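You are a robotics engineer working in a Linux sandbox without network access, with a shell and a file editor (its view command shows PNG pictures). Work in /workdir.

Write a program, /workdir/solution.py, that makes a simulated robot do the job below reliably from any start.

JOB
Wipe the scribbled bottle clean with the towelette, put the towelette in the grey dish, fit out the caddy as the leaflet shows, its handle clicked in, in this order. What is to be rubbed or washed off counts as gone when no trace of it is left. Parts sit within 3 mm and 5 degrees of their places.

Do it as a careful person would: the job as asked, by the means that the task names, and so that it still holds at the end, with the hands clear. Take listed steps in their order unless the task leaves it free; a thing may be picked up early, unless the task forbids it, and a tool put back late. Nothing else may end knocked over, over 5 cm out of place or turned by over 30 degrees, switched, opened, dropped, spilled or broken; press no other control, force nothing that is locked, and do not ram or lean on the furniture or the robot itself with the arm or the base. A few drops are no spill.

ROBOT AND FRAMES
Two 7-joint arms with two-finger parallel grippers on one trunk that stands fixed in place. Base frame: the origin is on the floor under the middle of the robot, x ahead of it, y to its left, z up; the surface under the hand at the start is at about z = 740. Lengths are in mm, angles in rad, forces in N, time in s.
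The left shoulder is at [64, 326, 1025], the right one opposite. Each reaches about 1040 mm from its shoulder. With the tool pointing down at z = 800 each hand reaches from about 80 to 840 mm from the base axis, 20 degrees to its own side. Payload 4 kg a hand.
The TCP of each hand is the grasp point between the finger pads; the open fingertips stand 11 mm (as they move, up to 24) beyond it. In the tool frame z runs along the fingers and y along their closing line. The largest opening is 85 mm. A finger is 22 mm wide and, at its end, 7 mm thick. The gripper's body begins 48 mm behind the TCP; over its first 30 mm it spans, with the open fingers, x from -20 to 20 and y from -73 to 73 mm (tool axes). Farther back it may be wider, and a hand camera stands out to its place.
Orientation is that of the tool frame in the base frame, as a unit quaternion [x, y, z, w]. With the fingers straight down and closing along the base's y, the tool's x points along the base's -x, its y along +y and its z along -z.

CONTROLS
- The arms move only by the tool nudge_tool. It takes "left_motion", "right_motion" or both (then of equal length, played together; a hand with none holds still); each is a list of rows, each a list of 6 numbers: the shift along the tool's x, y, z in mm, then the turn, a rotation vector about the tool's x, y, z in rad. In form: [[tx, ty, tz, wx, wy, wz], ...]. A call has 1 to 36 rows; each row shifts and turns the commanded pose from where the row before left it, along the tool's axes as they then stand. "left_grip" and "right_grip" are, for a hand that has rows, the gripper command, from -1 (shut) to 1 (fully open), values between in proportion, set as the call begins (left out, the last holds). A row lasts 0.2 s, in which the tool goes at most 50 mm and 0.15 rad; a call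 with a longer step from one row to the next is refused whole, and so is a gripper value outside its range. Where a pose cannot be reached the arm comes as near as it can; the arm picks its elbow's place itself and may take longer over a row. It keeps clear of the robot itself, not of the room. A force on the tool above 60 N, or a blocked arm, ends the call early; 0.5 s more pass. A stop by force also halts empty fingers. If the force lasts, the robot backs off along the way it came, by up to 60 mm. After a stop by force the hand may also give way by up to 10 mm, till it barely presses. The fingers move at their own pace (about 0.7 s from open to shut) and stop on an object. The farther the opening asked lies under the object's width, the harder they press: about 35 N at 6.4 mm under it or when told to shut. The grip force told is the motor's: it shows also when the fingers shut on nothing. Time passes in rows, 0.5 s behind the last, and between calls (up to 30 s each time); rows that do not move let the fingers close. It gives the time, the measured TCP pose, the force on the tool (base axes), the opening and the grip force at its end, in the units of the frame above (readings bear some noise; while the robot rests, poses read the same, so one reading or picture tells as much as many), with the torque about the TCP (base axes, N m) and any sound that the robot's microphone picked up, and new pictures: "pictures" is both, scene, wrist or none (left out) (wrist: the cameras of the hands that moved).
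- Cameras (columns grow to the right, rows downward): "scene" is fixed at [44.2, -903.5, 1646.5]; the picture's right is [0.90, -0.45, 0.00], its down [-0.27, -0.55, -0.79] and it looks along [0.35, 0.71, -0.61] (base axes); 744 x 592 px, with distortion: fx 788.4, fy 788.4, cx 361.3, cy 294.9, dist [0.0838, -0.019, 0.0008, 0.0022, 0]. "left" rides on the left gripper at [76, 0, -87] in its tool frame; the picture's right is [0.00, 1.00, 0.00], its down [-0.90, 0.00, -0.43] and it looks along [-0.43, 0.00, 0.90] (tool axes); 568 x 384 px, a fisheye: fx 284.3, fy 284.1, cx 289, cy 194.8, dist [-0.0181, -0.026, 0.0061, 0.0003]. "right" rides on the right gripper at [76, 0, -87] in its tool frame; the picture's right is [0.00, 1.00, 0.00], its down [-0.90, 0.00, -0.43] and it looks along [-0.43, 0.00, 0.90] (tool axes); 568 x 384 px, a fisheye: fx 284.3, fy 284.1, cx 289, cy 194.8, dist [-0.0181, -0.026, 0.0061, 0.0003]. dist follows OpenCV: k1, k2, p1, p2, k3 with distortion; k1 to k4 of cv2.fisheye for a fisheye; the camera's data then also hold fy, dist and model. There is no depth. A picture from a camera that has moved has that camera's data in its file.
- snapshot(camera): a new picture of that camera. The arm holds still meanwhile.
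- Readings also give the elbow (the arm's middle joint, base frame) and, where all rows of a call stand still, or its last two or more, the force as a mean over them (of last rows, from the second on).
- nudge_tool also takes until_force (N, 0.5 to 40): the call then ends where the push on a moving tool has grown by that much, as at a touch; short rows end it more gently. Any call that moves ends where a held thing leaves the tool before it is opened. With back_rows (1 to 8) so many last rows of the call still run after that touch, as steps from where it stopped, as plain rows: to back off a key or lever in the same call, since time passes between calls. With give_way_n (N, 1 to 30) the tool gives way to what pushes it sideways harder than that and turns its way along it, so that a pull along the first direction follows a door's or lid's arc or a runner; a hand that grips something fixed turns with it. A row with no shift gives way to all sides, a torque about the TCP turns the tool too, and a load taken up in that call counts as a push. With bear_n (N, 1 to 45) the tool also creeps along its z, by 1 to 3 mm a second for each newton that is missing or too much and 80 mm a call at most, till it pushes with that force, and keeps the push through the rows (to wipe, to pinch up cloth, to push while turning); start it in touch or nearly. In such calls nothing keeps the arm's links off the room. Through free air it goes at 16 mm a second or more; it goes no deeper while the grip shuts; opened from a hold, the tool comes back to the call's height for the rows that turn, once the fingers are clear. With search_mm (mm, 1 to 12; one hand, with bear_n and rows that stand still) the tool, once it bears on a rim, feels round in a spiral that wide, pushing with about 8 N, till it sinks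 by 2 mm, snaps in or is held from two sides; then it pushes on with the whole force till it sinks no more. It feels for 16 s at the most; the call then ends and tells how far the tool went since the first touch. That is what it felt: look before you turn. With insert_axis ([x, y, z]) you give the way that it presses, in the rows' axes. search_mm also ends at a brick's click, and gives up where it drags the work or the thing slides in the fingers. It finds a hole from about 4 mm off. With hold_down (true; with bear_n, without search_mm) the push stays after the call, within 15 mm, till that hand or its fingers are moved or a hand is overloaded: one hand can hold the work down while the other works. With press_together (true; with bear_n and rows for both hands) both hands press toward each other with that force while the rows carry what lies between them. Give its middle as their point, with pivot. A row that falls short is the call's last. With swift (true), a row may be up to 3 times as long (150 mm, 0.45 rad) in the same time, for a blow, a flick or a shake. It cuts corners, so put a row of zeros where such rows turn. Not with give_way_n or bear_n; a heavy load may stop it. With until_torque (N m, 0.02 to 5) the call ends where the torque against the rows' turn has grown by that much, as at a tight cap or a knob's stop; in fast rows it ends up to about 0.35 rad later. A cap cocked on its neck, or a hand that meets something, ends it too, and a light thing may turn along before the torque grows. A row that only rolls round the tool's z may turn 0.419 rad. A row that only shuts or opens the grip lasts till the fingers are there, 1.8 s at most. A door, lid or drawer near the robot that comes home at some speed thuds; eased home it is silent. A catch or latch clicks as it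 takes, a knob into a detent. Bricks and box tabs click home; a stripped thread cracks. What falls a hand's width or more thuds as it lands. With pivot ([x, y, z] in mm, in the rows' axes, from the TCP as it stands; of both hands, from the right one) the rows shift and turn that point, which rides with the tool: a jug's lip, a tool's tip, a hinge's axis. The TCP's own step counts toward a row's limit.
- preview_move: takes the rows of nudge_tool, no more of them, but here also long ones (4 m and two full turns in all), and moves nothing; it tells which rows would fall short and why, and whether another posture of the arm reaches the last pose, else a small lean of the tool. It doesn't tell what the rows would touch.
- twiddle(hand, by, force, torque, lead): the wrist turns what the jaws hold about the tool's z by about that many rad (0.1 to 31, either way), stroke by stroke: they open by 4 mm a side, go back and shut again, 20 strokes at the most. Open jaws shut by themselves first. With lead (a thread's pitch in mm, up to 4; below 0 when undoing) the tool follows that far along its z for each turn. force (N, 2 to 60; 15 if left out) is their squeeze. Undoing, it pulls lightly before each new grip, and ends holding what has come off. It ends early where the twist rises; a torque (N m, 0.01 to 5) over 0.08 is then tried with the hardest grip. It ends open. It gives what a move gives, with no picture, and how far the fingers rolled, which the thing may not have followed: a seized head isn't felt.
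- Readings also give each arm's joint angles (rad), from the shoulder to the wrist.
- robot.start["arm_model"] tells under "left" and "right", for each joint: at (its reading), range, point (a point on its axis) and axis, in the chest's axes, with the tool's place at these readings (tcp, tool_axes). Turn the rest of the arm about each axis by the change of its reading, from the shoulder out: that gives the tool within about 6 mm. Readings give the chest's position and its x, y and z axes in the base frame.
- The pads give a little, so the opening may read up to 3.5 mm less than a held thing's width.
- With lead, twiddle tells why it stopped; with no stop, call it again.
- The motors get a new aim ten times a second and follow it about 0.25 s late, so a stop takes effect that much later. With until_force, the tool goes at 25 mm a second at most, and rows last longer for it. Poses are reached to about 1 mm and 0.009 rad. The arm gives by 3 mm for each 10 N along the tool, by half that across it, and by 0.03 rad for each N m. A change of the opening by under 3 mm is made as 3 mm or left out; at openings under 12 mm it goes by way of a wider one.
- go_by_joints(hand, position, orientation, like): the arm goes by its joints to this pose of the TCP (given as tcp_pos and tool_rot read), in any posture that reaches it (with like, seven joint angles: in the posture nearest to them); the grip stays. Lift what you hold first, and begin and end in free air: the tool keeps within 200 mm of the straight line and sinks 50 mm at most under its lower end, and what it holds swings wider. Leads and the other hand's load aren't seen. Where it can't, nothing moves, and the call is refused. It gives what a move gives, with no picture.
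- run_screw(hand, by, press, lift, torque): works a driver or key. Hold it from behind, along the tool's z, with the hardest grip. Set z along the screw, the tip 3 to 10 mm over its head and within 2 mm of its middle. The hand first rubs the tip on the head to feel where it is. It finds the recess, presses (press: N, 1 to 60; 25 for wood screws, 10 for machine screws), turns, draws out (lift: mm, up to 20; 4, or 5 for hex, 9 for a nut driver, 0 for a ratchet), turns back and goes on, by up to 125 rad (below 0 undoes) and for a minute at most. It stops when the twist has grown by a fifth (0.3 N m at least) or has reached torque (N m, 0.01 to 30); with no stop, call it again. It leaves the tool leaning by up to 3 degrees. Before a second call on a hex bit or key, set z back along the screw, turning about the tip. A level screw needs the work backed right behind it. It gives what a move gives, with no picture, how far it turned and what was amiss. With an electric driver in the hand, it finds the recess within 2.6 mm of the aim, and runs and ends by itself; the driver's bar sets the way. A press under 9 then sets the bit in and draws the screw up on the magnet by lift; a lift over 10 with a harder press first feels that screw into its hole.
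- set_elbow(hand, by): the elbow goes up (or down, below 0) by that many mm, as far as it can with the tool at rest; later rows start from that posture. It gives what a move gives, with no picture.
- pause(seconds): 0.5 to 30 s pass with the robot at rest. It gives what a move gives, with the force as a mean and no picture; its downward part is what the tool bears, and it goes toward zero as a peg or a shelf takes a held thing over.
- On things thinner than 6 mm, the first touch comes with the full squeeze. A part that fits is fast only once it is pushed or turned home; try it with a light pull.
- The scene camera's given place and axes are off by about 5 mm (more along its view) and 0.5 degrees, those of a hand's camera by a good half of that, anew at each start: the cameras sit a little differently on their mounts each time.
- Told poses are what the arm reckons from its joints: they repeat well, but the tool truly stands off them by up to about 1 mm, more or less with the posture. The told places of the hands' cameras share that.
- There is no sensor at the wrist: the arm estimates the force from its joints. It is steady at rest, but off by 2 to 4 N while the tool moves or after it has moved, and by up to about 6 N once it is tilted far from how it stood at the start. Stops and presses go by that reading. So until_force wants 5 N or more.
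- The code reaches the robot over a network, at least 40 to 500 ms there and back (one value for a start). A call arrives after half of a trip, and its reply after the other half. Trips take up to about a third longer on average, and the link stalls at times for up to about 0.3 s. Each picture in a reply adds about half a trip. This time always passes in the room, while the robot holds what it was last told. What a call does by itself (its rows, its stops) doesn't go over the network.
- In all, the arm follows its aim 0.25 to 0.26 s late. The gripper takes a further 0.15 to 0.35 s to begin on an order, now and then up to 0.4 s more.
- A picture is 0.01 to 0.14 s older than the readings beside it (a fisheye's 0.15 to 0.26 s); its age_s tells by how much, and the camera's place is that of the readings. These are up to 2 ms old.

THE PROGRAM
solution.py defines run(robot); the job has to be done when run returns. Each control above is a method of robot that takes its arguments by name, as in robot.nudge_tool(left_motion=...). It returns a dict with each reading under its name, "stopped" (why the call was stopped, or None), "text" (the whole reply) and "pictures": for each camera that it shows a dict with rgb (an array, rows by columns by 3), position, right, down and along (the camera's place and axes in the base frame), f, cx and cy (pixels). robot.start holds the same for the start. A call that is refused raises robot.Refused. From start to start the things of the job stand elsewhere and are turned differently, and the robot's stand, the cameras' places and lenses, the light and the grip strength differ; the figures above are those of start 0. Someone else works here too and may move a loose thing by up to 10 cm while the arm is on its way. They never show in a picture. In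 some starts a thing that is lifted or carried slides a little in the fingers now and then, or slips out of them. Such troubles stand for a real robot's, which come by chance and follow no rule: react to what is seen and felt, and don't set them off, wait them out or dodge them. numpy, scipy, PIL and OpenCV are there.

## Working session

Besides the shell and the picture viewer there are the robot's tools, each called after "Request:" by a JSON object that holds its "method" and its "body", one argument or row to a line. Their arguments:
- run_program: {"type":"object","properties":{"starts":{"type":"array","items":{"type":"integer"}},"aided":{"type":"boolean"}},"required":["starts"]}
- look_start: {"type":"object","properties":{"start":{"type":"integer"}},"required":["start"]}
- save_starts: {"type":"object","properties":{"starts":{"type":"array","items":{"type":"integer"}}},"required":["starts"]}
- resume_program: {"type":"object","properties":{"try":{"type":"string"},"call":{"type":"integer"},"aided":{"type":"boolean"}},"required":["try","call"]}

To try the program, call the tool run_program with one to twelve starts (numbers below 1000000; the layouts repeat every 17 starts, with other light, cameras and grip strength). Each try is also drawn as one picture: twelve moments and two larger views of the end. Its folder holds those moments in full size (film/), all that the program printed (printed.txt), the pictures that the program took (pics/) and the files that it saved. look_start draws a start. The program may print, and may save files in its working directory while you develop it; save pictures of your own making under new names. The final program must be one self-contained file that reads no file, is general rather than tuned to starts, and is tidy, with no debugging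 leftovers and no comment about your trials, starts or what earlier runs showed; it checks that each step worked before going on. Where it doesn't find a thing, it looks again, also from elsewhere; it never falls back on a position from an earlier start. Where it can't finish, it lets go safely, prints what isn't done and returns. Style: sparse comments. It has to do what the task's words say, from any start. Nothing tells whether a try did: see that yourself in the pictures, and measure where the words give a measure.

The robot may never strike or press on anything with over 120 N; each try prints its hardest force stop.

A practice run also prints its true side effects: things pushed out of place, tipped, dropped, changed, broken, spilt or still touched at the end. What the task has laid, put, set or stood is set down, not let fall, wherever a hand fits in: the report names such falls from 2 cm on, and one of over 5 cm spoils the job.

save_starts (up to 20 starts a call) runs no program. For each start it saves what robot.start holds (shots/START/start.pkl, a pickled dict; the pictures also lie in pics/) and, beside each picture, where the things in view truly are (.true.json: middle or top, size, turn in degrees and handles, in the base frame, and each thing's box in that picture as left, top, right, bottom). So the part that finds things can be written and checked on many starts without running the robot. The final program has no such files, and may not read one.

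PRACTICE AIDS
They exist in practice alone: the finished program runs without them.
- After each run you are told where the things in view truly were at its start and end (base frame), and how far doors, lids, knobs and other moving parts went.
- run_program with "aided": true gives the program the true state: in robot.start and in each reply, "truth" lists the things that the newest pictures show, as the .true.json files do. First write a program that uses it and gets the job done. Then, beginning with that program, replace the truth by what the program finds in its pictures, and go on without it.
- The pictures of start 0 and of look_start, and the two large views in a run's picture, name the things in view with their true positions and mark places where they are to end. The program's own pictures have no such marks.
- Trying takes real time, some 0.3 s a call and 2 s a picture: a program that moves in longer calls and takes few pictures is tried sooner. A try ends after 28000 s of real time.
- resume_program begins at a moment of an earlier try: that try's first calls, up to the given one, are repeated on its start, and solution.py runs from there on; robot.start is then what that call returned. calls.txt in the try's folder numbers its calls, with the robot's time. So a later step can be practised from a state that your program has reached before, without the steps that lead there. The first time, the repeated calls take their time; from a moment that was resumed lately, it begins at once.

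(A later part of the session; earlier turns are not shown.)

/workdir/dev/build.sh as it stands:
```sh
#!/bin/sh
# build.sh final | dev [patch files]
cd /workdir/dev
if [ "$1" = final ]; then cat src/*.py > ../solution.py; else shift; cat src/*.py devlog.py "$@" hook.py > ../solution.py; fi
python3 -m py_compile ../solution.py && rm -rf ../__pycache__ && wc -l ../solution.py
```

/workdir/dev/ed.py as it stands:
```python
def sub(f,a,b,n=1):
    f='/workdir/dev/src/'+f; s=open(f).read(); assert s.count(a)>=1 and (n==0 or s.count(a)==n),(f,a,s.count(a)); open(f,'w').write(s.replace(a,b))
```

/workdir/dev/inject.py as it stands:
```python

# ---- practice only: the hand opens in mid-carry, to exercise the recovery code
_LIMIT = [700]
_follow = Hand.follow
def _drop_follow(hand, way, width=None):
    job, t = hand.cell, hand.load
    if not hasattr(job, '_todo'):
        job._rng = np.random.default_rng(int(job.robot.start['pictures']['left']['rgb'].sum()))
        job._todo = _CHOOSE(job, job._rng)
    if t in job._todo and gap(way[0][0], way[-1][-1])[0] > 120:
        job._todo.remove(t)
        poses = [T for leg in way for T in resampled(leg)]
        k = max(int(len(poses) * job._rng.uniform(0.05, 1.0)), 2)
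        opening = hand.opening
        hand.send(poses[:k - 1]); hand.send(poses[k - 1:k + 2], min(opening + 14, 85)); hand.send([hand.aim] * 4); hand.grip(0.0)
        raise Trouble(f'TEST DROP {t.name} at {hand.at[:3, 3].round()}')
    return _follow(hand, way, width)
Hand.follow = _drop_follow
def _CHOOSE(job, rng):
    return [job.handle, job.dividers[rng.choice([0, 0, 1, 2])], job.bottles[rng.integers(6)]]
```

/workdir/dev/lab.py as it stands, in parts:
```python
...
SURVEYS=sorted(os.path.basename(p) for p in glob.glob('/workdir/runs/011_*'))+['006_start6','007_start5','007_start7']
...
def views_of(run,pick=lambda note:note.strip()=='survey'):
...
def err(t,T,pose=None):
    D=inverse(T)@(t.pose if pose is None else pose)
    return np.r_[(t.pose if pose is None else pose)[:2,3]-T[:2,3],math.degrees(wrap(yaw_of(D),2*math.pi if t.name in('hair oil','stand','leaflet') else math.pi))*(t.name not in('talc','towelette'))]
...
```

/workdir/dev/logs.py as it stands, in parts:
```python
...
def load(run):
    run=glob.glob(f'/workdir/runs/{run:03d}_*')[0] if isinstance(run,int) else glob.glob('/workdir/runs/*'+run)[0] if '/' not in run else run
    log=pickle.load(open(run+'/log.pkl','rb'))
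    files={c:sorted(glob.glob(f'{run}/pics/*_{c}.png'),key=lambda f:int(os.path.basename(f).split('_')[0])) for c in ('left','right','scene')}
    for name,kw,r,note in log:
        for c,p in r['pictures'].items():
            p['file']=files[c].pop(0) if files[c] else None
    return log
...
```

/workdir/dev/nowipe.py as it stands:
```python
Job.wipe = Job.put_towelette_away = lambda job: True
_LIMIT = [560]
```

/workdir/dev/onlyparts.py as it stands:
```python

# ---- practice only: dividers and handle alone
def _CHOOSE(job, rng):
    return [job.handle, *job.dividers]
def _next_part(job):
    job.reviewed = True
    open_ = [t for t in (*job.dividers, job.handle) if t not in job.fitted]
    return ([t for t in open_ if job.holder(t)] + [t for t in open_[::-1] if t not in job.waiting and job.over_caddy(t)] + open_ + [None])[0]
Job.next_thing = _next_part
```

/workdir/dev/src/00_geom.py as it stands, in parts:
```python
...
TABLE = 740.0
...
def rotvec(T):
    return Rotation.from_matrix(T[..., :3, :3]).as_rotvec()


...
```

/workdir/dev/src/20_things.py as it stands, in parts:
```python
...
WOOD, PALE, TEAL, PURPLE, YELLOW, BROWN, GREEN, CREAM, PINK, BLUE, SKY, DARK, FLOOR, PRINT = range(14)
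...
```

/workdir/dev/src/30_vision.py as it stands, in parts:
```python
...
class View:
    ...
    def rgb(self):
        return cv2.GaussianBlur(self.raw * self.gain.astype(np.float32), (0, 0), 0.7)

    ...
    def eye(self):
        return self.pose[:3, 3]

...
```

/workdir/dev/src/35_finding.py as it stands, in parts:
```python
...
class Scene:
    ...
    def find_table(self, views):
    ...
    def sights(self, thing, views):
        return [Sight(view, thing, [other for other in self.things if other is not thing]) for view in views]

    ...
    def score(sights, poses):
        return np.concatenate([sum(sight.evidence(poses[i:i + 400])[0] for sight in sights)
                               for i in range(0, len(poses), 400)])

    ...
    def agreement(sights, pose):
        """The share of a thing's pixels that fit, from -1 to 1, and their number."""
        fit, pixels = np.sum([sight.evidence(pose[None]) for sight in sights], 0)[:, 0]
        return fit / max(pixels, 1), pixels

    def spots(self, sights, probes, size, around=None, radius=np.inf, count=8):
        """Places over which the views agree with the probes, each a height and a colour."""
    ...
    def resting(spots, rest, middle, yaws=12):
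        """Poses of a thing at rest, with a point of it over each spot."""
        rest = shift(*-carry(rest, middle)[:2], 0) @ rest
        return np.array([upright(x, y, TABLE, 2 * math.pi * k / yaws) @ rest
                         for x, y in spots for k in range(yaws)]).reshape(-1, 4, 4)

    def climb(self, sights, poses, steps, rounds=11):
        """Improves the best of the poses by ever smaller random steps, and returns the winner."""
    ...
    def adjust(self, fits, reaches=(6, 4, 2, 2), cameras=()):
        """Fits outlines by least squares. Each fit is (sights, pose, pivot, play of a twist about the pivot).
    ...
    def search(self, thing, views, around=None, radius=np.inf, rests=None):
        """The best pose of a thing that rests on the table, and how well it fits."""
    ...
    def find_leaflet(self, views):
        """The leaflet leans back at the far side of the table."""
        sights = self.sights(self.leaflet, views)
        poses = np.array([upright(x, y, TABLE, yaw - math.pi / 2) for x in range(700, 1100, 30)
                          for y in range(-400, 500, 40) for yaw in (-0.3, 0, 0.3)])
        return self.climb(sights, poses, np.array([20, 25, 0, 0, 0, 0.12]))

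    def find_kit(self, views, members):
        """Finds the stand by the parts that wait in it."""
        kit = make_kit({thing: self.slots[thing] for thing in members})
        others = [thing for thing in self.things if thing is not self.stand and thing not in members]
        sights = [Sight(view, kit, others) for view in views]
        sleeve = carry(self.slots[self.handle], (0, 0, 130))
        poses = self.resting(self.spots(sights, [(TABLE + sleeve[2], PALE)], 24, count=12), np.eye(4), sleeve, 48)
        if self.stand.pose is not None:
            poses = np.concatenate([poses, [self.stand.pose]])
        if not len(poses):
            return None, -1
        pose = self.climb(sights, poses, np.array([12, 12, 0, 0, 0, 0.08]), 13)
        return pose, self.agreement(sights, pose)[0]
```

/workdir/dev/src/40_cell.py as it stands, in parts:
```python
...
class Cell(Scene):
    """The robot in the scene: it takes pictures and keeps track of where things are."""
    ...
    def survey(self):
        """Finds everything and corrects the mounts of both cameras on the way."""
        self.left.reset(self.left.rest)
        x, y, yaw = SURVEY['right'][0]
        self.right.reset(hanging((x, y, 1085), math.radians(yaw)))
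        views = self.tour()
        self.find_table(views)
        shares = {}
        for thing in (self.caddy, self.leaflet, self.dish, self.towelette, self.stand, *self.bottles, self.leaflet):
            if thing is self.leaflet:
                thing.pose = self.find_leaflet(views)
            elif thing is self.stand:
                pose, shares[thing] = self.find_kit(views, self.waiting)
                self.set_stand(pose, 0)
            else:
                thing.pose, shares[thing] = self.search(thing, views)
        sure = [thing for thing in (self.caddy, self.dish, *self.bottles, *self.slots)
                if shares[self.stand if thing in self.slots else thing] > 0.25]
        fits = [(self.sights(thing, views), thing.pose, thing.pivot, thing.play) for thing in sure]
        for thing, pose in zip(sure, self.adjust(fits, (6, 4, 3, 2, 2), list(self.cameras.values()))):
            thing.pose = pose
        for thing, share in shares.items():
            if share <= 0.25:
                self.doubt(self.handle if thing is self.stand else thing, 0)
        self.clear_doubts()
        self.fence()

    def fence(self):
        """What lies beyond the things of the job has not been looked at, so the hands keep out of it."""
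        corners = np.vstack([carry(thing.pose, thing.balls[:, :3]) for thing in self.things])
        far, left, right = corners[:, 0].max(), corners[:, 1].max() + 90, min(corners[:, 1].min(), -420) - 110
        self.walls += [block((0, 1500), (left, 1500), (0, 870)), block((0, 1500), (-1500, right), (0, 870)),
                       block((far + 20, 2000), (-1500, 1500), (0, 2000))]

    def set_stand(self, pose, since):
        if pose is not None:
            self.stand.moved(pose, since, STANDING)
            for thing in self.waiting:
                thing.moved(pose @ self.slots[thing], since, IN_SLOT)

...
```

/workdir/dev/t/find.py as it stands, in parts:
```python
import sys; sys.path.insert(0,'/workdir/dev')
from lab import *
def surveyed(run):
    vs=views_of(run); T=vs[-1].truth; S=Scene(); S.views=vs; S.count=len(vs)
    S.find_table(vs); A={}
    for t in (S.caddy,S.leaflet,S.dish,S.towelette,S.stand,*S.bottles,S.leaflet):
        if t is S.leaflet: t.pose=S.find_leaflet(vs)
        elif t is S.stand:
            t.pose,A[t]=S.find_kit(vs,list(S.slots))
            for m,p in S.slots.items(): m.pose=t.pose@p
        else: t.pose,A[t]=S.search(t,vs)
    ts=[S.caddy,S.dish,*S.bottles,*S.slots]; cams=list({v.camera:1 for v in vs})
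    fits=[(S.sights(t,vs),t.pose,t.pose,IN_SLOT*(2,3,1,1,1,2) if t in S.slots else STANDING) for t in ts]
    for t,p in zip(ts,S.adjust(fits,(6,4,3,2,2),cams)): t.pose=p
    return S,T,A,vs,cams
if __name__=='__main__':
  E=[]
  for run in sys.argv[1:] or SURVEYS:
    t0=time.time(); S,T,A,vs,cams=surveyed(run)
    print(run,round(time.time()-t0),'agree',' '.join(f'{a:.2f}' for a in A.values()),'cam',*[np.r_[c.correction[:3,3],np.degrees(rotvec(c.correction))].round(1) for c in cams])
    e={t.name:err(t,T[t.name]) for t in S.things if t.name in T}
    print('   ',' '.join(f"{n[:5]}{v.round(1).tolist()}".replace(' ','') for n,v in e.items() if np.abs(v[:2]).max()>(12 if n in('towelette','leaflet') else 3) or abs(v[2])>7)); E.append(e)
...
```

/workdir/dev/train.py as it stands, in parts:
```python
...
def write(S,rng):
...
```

View /tmp/a.png

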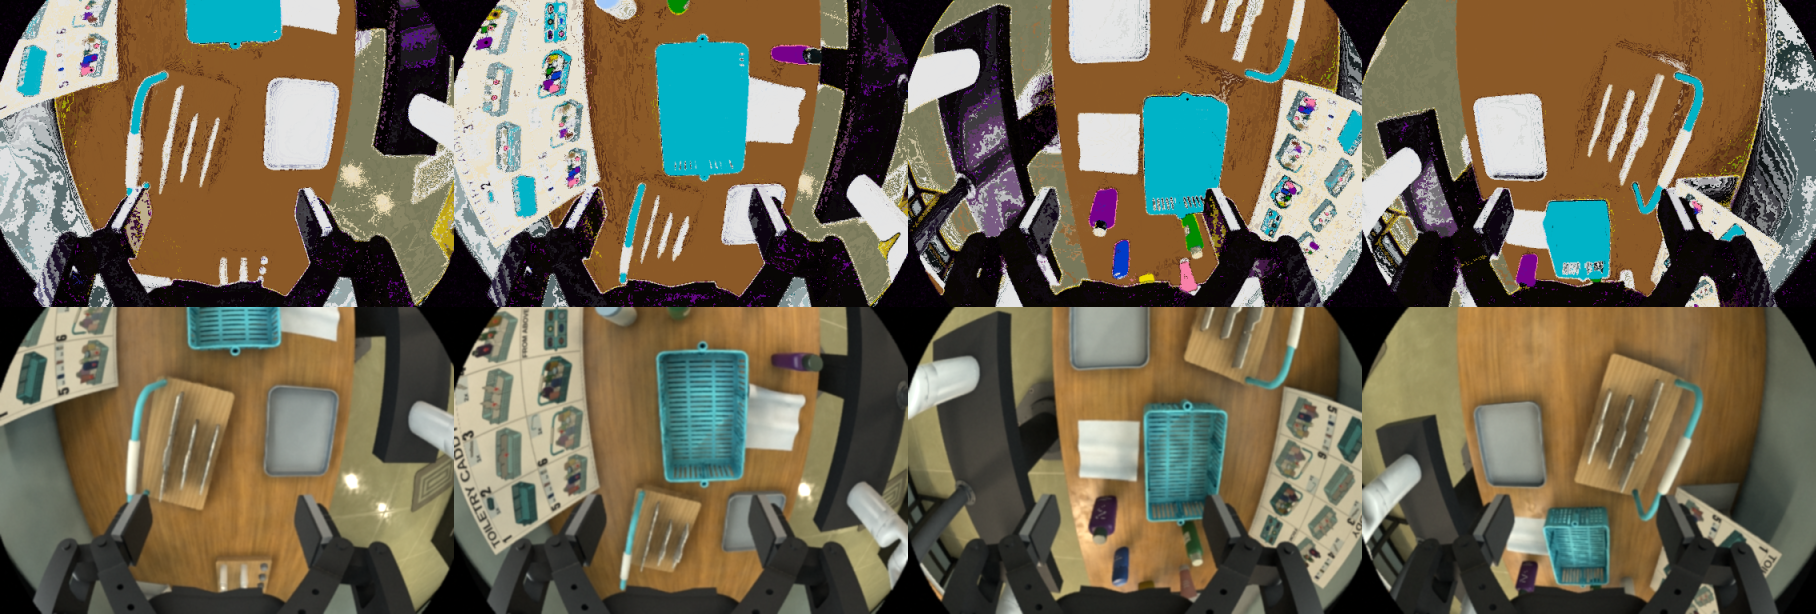

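```bash
cd /workdir/dev; python3 - <<'E'
from ed import sub
sub('35_finding.py',"""        poses = self.resting(self.spots(sights, [(TABLE + sleeve[2], PALE)], 24, count=12), np.eye(4), sleeve, 48)
        if self.stand.pose is not None:
            poses = np.concatenate([poses, [self.stand.pose]])
        if not len(poses):
            return None, -1
        pose = self.climb(sights, poses, np.array([12, 12, 0, 0, 0, 0.08]), 13)
        return pose, self.agreement(sights, pose)[0]
""","""        spots = self.spots(sights, [(TABLE + sleeve[2], PALE)], 24, count=12)
        groups = [] if self.stand.pose is None else [self.stand.pose[None]]
        around = np.array([(x, y) for x in (-7, 0, 7) for y in (-7, 0, 7)])
        groups += [self.resting(spot + around, np.eye(4), sleeve, 48) for spot in spots[:3]]
        groups += [self.resting(spots[3:], np.eye(4), sleeve, 48)] if len(spots) > 3 else []
        if not groups:
            return None, -1
        poses = np.array([self.climb(sights, group, np.array([12, 12, 0, 0, 0, 0.08]), 13) for group in groups])
        pose = poses[self.score(sights, poses).argmax()]
        return pose, self.agreement(sights, pose)[0]
""")
E
python3 t/find.py 018_start107 020_start132 018_start106 | head -6 | cut -c1-200; ./build.sh dev nowipe.py inject.py onlyparts.py; tail -40 hook.py
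```

```text
018_start107 6 agree 0.88 0.79 0.95 0.26 0.58 0.48 0.57 0.73 0.71 0.77 cam [-1.6 -0.2 -0.3  0.1 -0.  -0.2] [ 4.7  0.5 -5.9 -0.3  0.3  0.1]
    leafl[-4.5,19.7,-1.1] stand[-6.8,0.6,2.1]
020_start132 6 agree 0.94 0.85 0.96 0.73 0.50 0.45 0.71 0.69 0.69 0.75 cam [ 0.6  1.6 -5.9 -0.3  0.2 -0.1] [ 1.2 -1.1 -3.4 -0.1  0.2  0.2]
    
018_start106 6 agree 0.95 0.91 0.99 0.82 0.56 0.60 0.69 0.33 0.82 0.73 cam [-0.   3.7  4.3  0.   0.  -0.3] [ 2.6 -2.6 -1.7 -0.1 -0.1  0.2]
    
3094 ../solution.py

# ---- development logging
import pickle as _pickle, time as _time, traceback as _tb
_LIMIT = globals().get('_LIMIT', [750])
class _Logged:
    def __init__(s, robot):
        s._r = robot; s.Refused = robot.Refused; s.start = robot.start; s.log = []; s.note = ''; s.snaps = []; s.shots = {}
        s._add('start', {}, robot.start)
    def _add(s, name, kw, r):
        d = {k: v for k, v in r.items() if k not in ('pictures',)}
        d['pictures'] = {c: {k: v for k, v in p.items() if k != 'rgb'} for c, p in r.get('pictures', {}).items()}
        s.log.append((name, kw, d, s.note))
    def __getattr__(s, name):
        f = getattr(s._r, name)
        def g(**kw):
            if len(s.log) > _LIMIT[0]: raise SystemError('dev call limit')
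            r = f(**kw); s._add(name, kw, r)
            if len(s.log) % 100 == 0: s.save()
            return r
        return g
    def save(s):
        _pickle.dump(s.log, open('log.pkl', 'wb')); _pickle.dump((s.snaps, s.shots), open('snaps.pkl', 'wb'))
_run = run
def run(robot):
    r = _Logged(robot)
    np.set_printoptions(suppress=True, precision=2, linewidth=200)
    import sys, io
    out = sys.stdout; sys.stdout = open('out.txt', 'w', buffering=1); t0 = _time.time()
    try:
        _run(r)
    except Exception:
        _tb.print_exc(file=sys.stdout)
    finally:
        r.save(); sys.stdout.close(); sys.stdout = out
        print('real', round(_time.time() - t0), 'cpu', round(_time.process_time()), ''.join(open('out.txt').readlines()[-2:])[-300:])
```

```bash
cd /workdir/dev; python3 - <<'E'
s=open('src/40_cell.py').read()
a=s.index("        shares = {}\n        for thing in (self.caddy, self.leaflet"); b=s.index("        for thing, share in shares.items():\n            if share <= 0.25")
s=s[:a]+'''        shares = {}
        self.sort_out(views, (self.caddy, self.leaflet, self.dish, self.towelette, self.stand, *self.bottles), shares)
        self.sort_out(views, [self.leaflet, *(thing for thing, share in shares.items() if share < 0.4)], shares)
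'''+s[b:]
s=s.replace('''    def fence(self):''','''    def sort_out(self, views, things, shares):
        """Searches for the things, notes how well each fits, and adjusts the sure ones together with the mounts."""
        for thing in things:
            if thing is self.leaflet:
                thing.pose = self.find_leaflet(views)
            elif thing is self.stand:
                pose, shares[thing] = self.find_kit(views, self.waiting)
                self.set_stand(pose, 0)
            else:
                thing.pose, shares[thing] = self.search(thing, views)
        sure = [thing for thing in (self.caddy, self.dish, *self.bottles, *self.slots)
                if shares[self.stand if thing in self.slots else thing] > 0.25]
        fits = [(self.sights(thing, views), thing.pose, thing.pivot, thing.play) for thing in sure]
        for thing, pose in zip(sure, self.adjust(fits, (6, 4, 3, 2, 2), list(self.cameras.values()))):
            thing.pose = pose

    def fence(self):''')
open('src/40_cell.py','w').write(s)
open('t/find.py','w').write('''import sys; sys.path.insert(0,'/workdir/dev')
from lab import *
def surveyed(run):
    vs=views_of(run)[:8]; T=vs[-1].truth; log=load(run)
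    for p in log[0][2]['pictures'].values():
        if p['file']: rgb(p)
    S=Cell(types.SimpleNamespace(start=log[0][2])); S.views=vs; S.count=len(vs); S.cameras={v.side:v.camera for v in vs}
    S.find_table(vs); A={}
    S.sort_out(vs,(S.caddy,S.leaflet,S.dish,S.towelette,S.stand,*S.bottles),A)
    S.sort_out(vs,[S.leaflet,*(t for t,s in A.items() if s<0.4)],A)
    return S,T,A,vs,list(S.cameras.values())
if __name__=='__main__':
  E=[]
  for run in sys.argv[1:] or SURVEYS:
    t0=time.time(); S,T,A,vs,cams=surveyed(run)
    print(run,round(time.time()-t0),'agree',' '.join(f'{a:.2f}' for a in A.values()),'cam',*[np.r_[c.correction[:3,3],np.degrees(rotvec(c.correction))].round(1) for c in cams])
    e={t.name:err(t,T[t.name]) for t in S.things if t.name in T}
    print('   ',' '.join(f"{n[:5]}{v.round(1).tolist()}".replace(' ','') for n,v in e.items() if np.abs(v[:2]).max()>(20 if n in('towelette','leaflet') else 4) or abs(v[2])>7 and n!='hair oil'),flush=True); E.append(e)
  for t in S.things:
    a=np.array([e[t.name] for e in E if t.name in e]); print(t.name,'mean',a.mean(0),'sd',a.std(0),'max',np.abs(a).max(0))
''')
E
python3 t/find.py 018_start107 020_start132 018_start106 | head -6 | cut -c1-200; ./build.sh dev nowipe.py inject.py onlyparts.py
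```

```text
018_start107 9 agree 0.88 0.79 0.95 0.85 0.58 0.48 0.57 0.73 0.71 0.77 cam [-1.7 -0.2 -0.3  0.1  0.  -0.2] [ 4.6  0.4 -5.9 -0.3  0.3  0.1]
    
020_start132 7 agree 0.94 0.85 0.96 0.73 0.50 0.45 0.71 0.69 0.69 0.75 cam [ 0.5  1.6 -5.9 -0.3  0.3 -0.1] [ 1.2 -1.1 -3.4 -0.1  0.2  0.2]
    
018_start106 7 agree 0.95 0.91 0.99 0.82 0.56 0.60 0.69 0.47 0.82 0.73 cam [-0.   3.7  4.3  0.   0.  -0.3] [ 2.6 -2.5 -1.7 -0.1 -0.1  0.2]
    
3099 ../solution.pyException ignored on flushing sys.stdout:
BrokenPipeError: [Errno 32] Broken pipe
```

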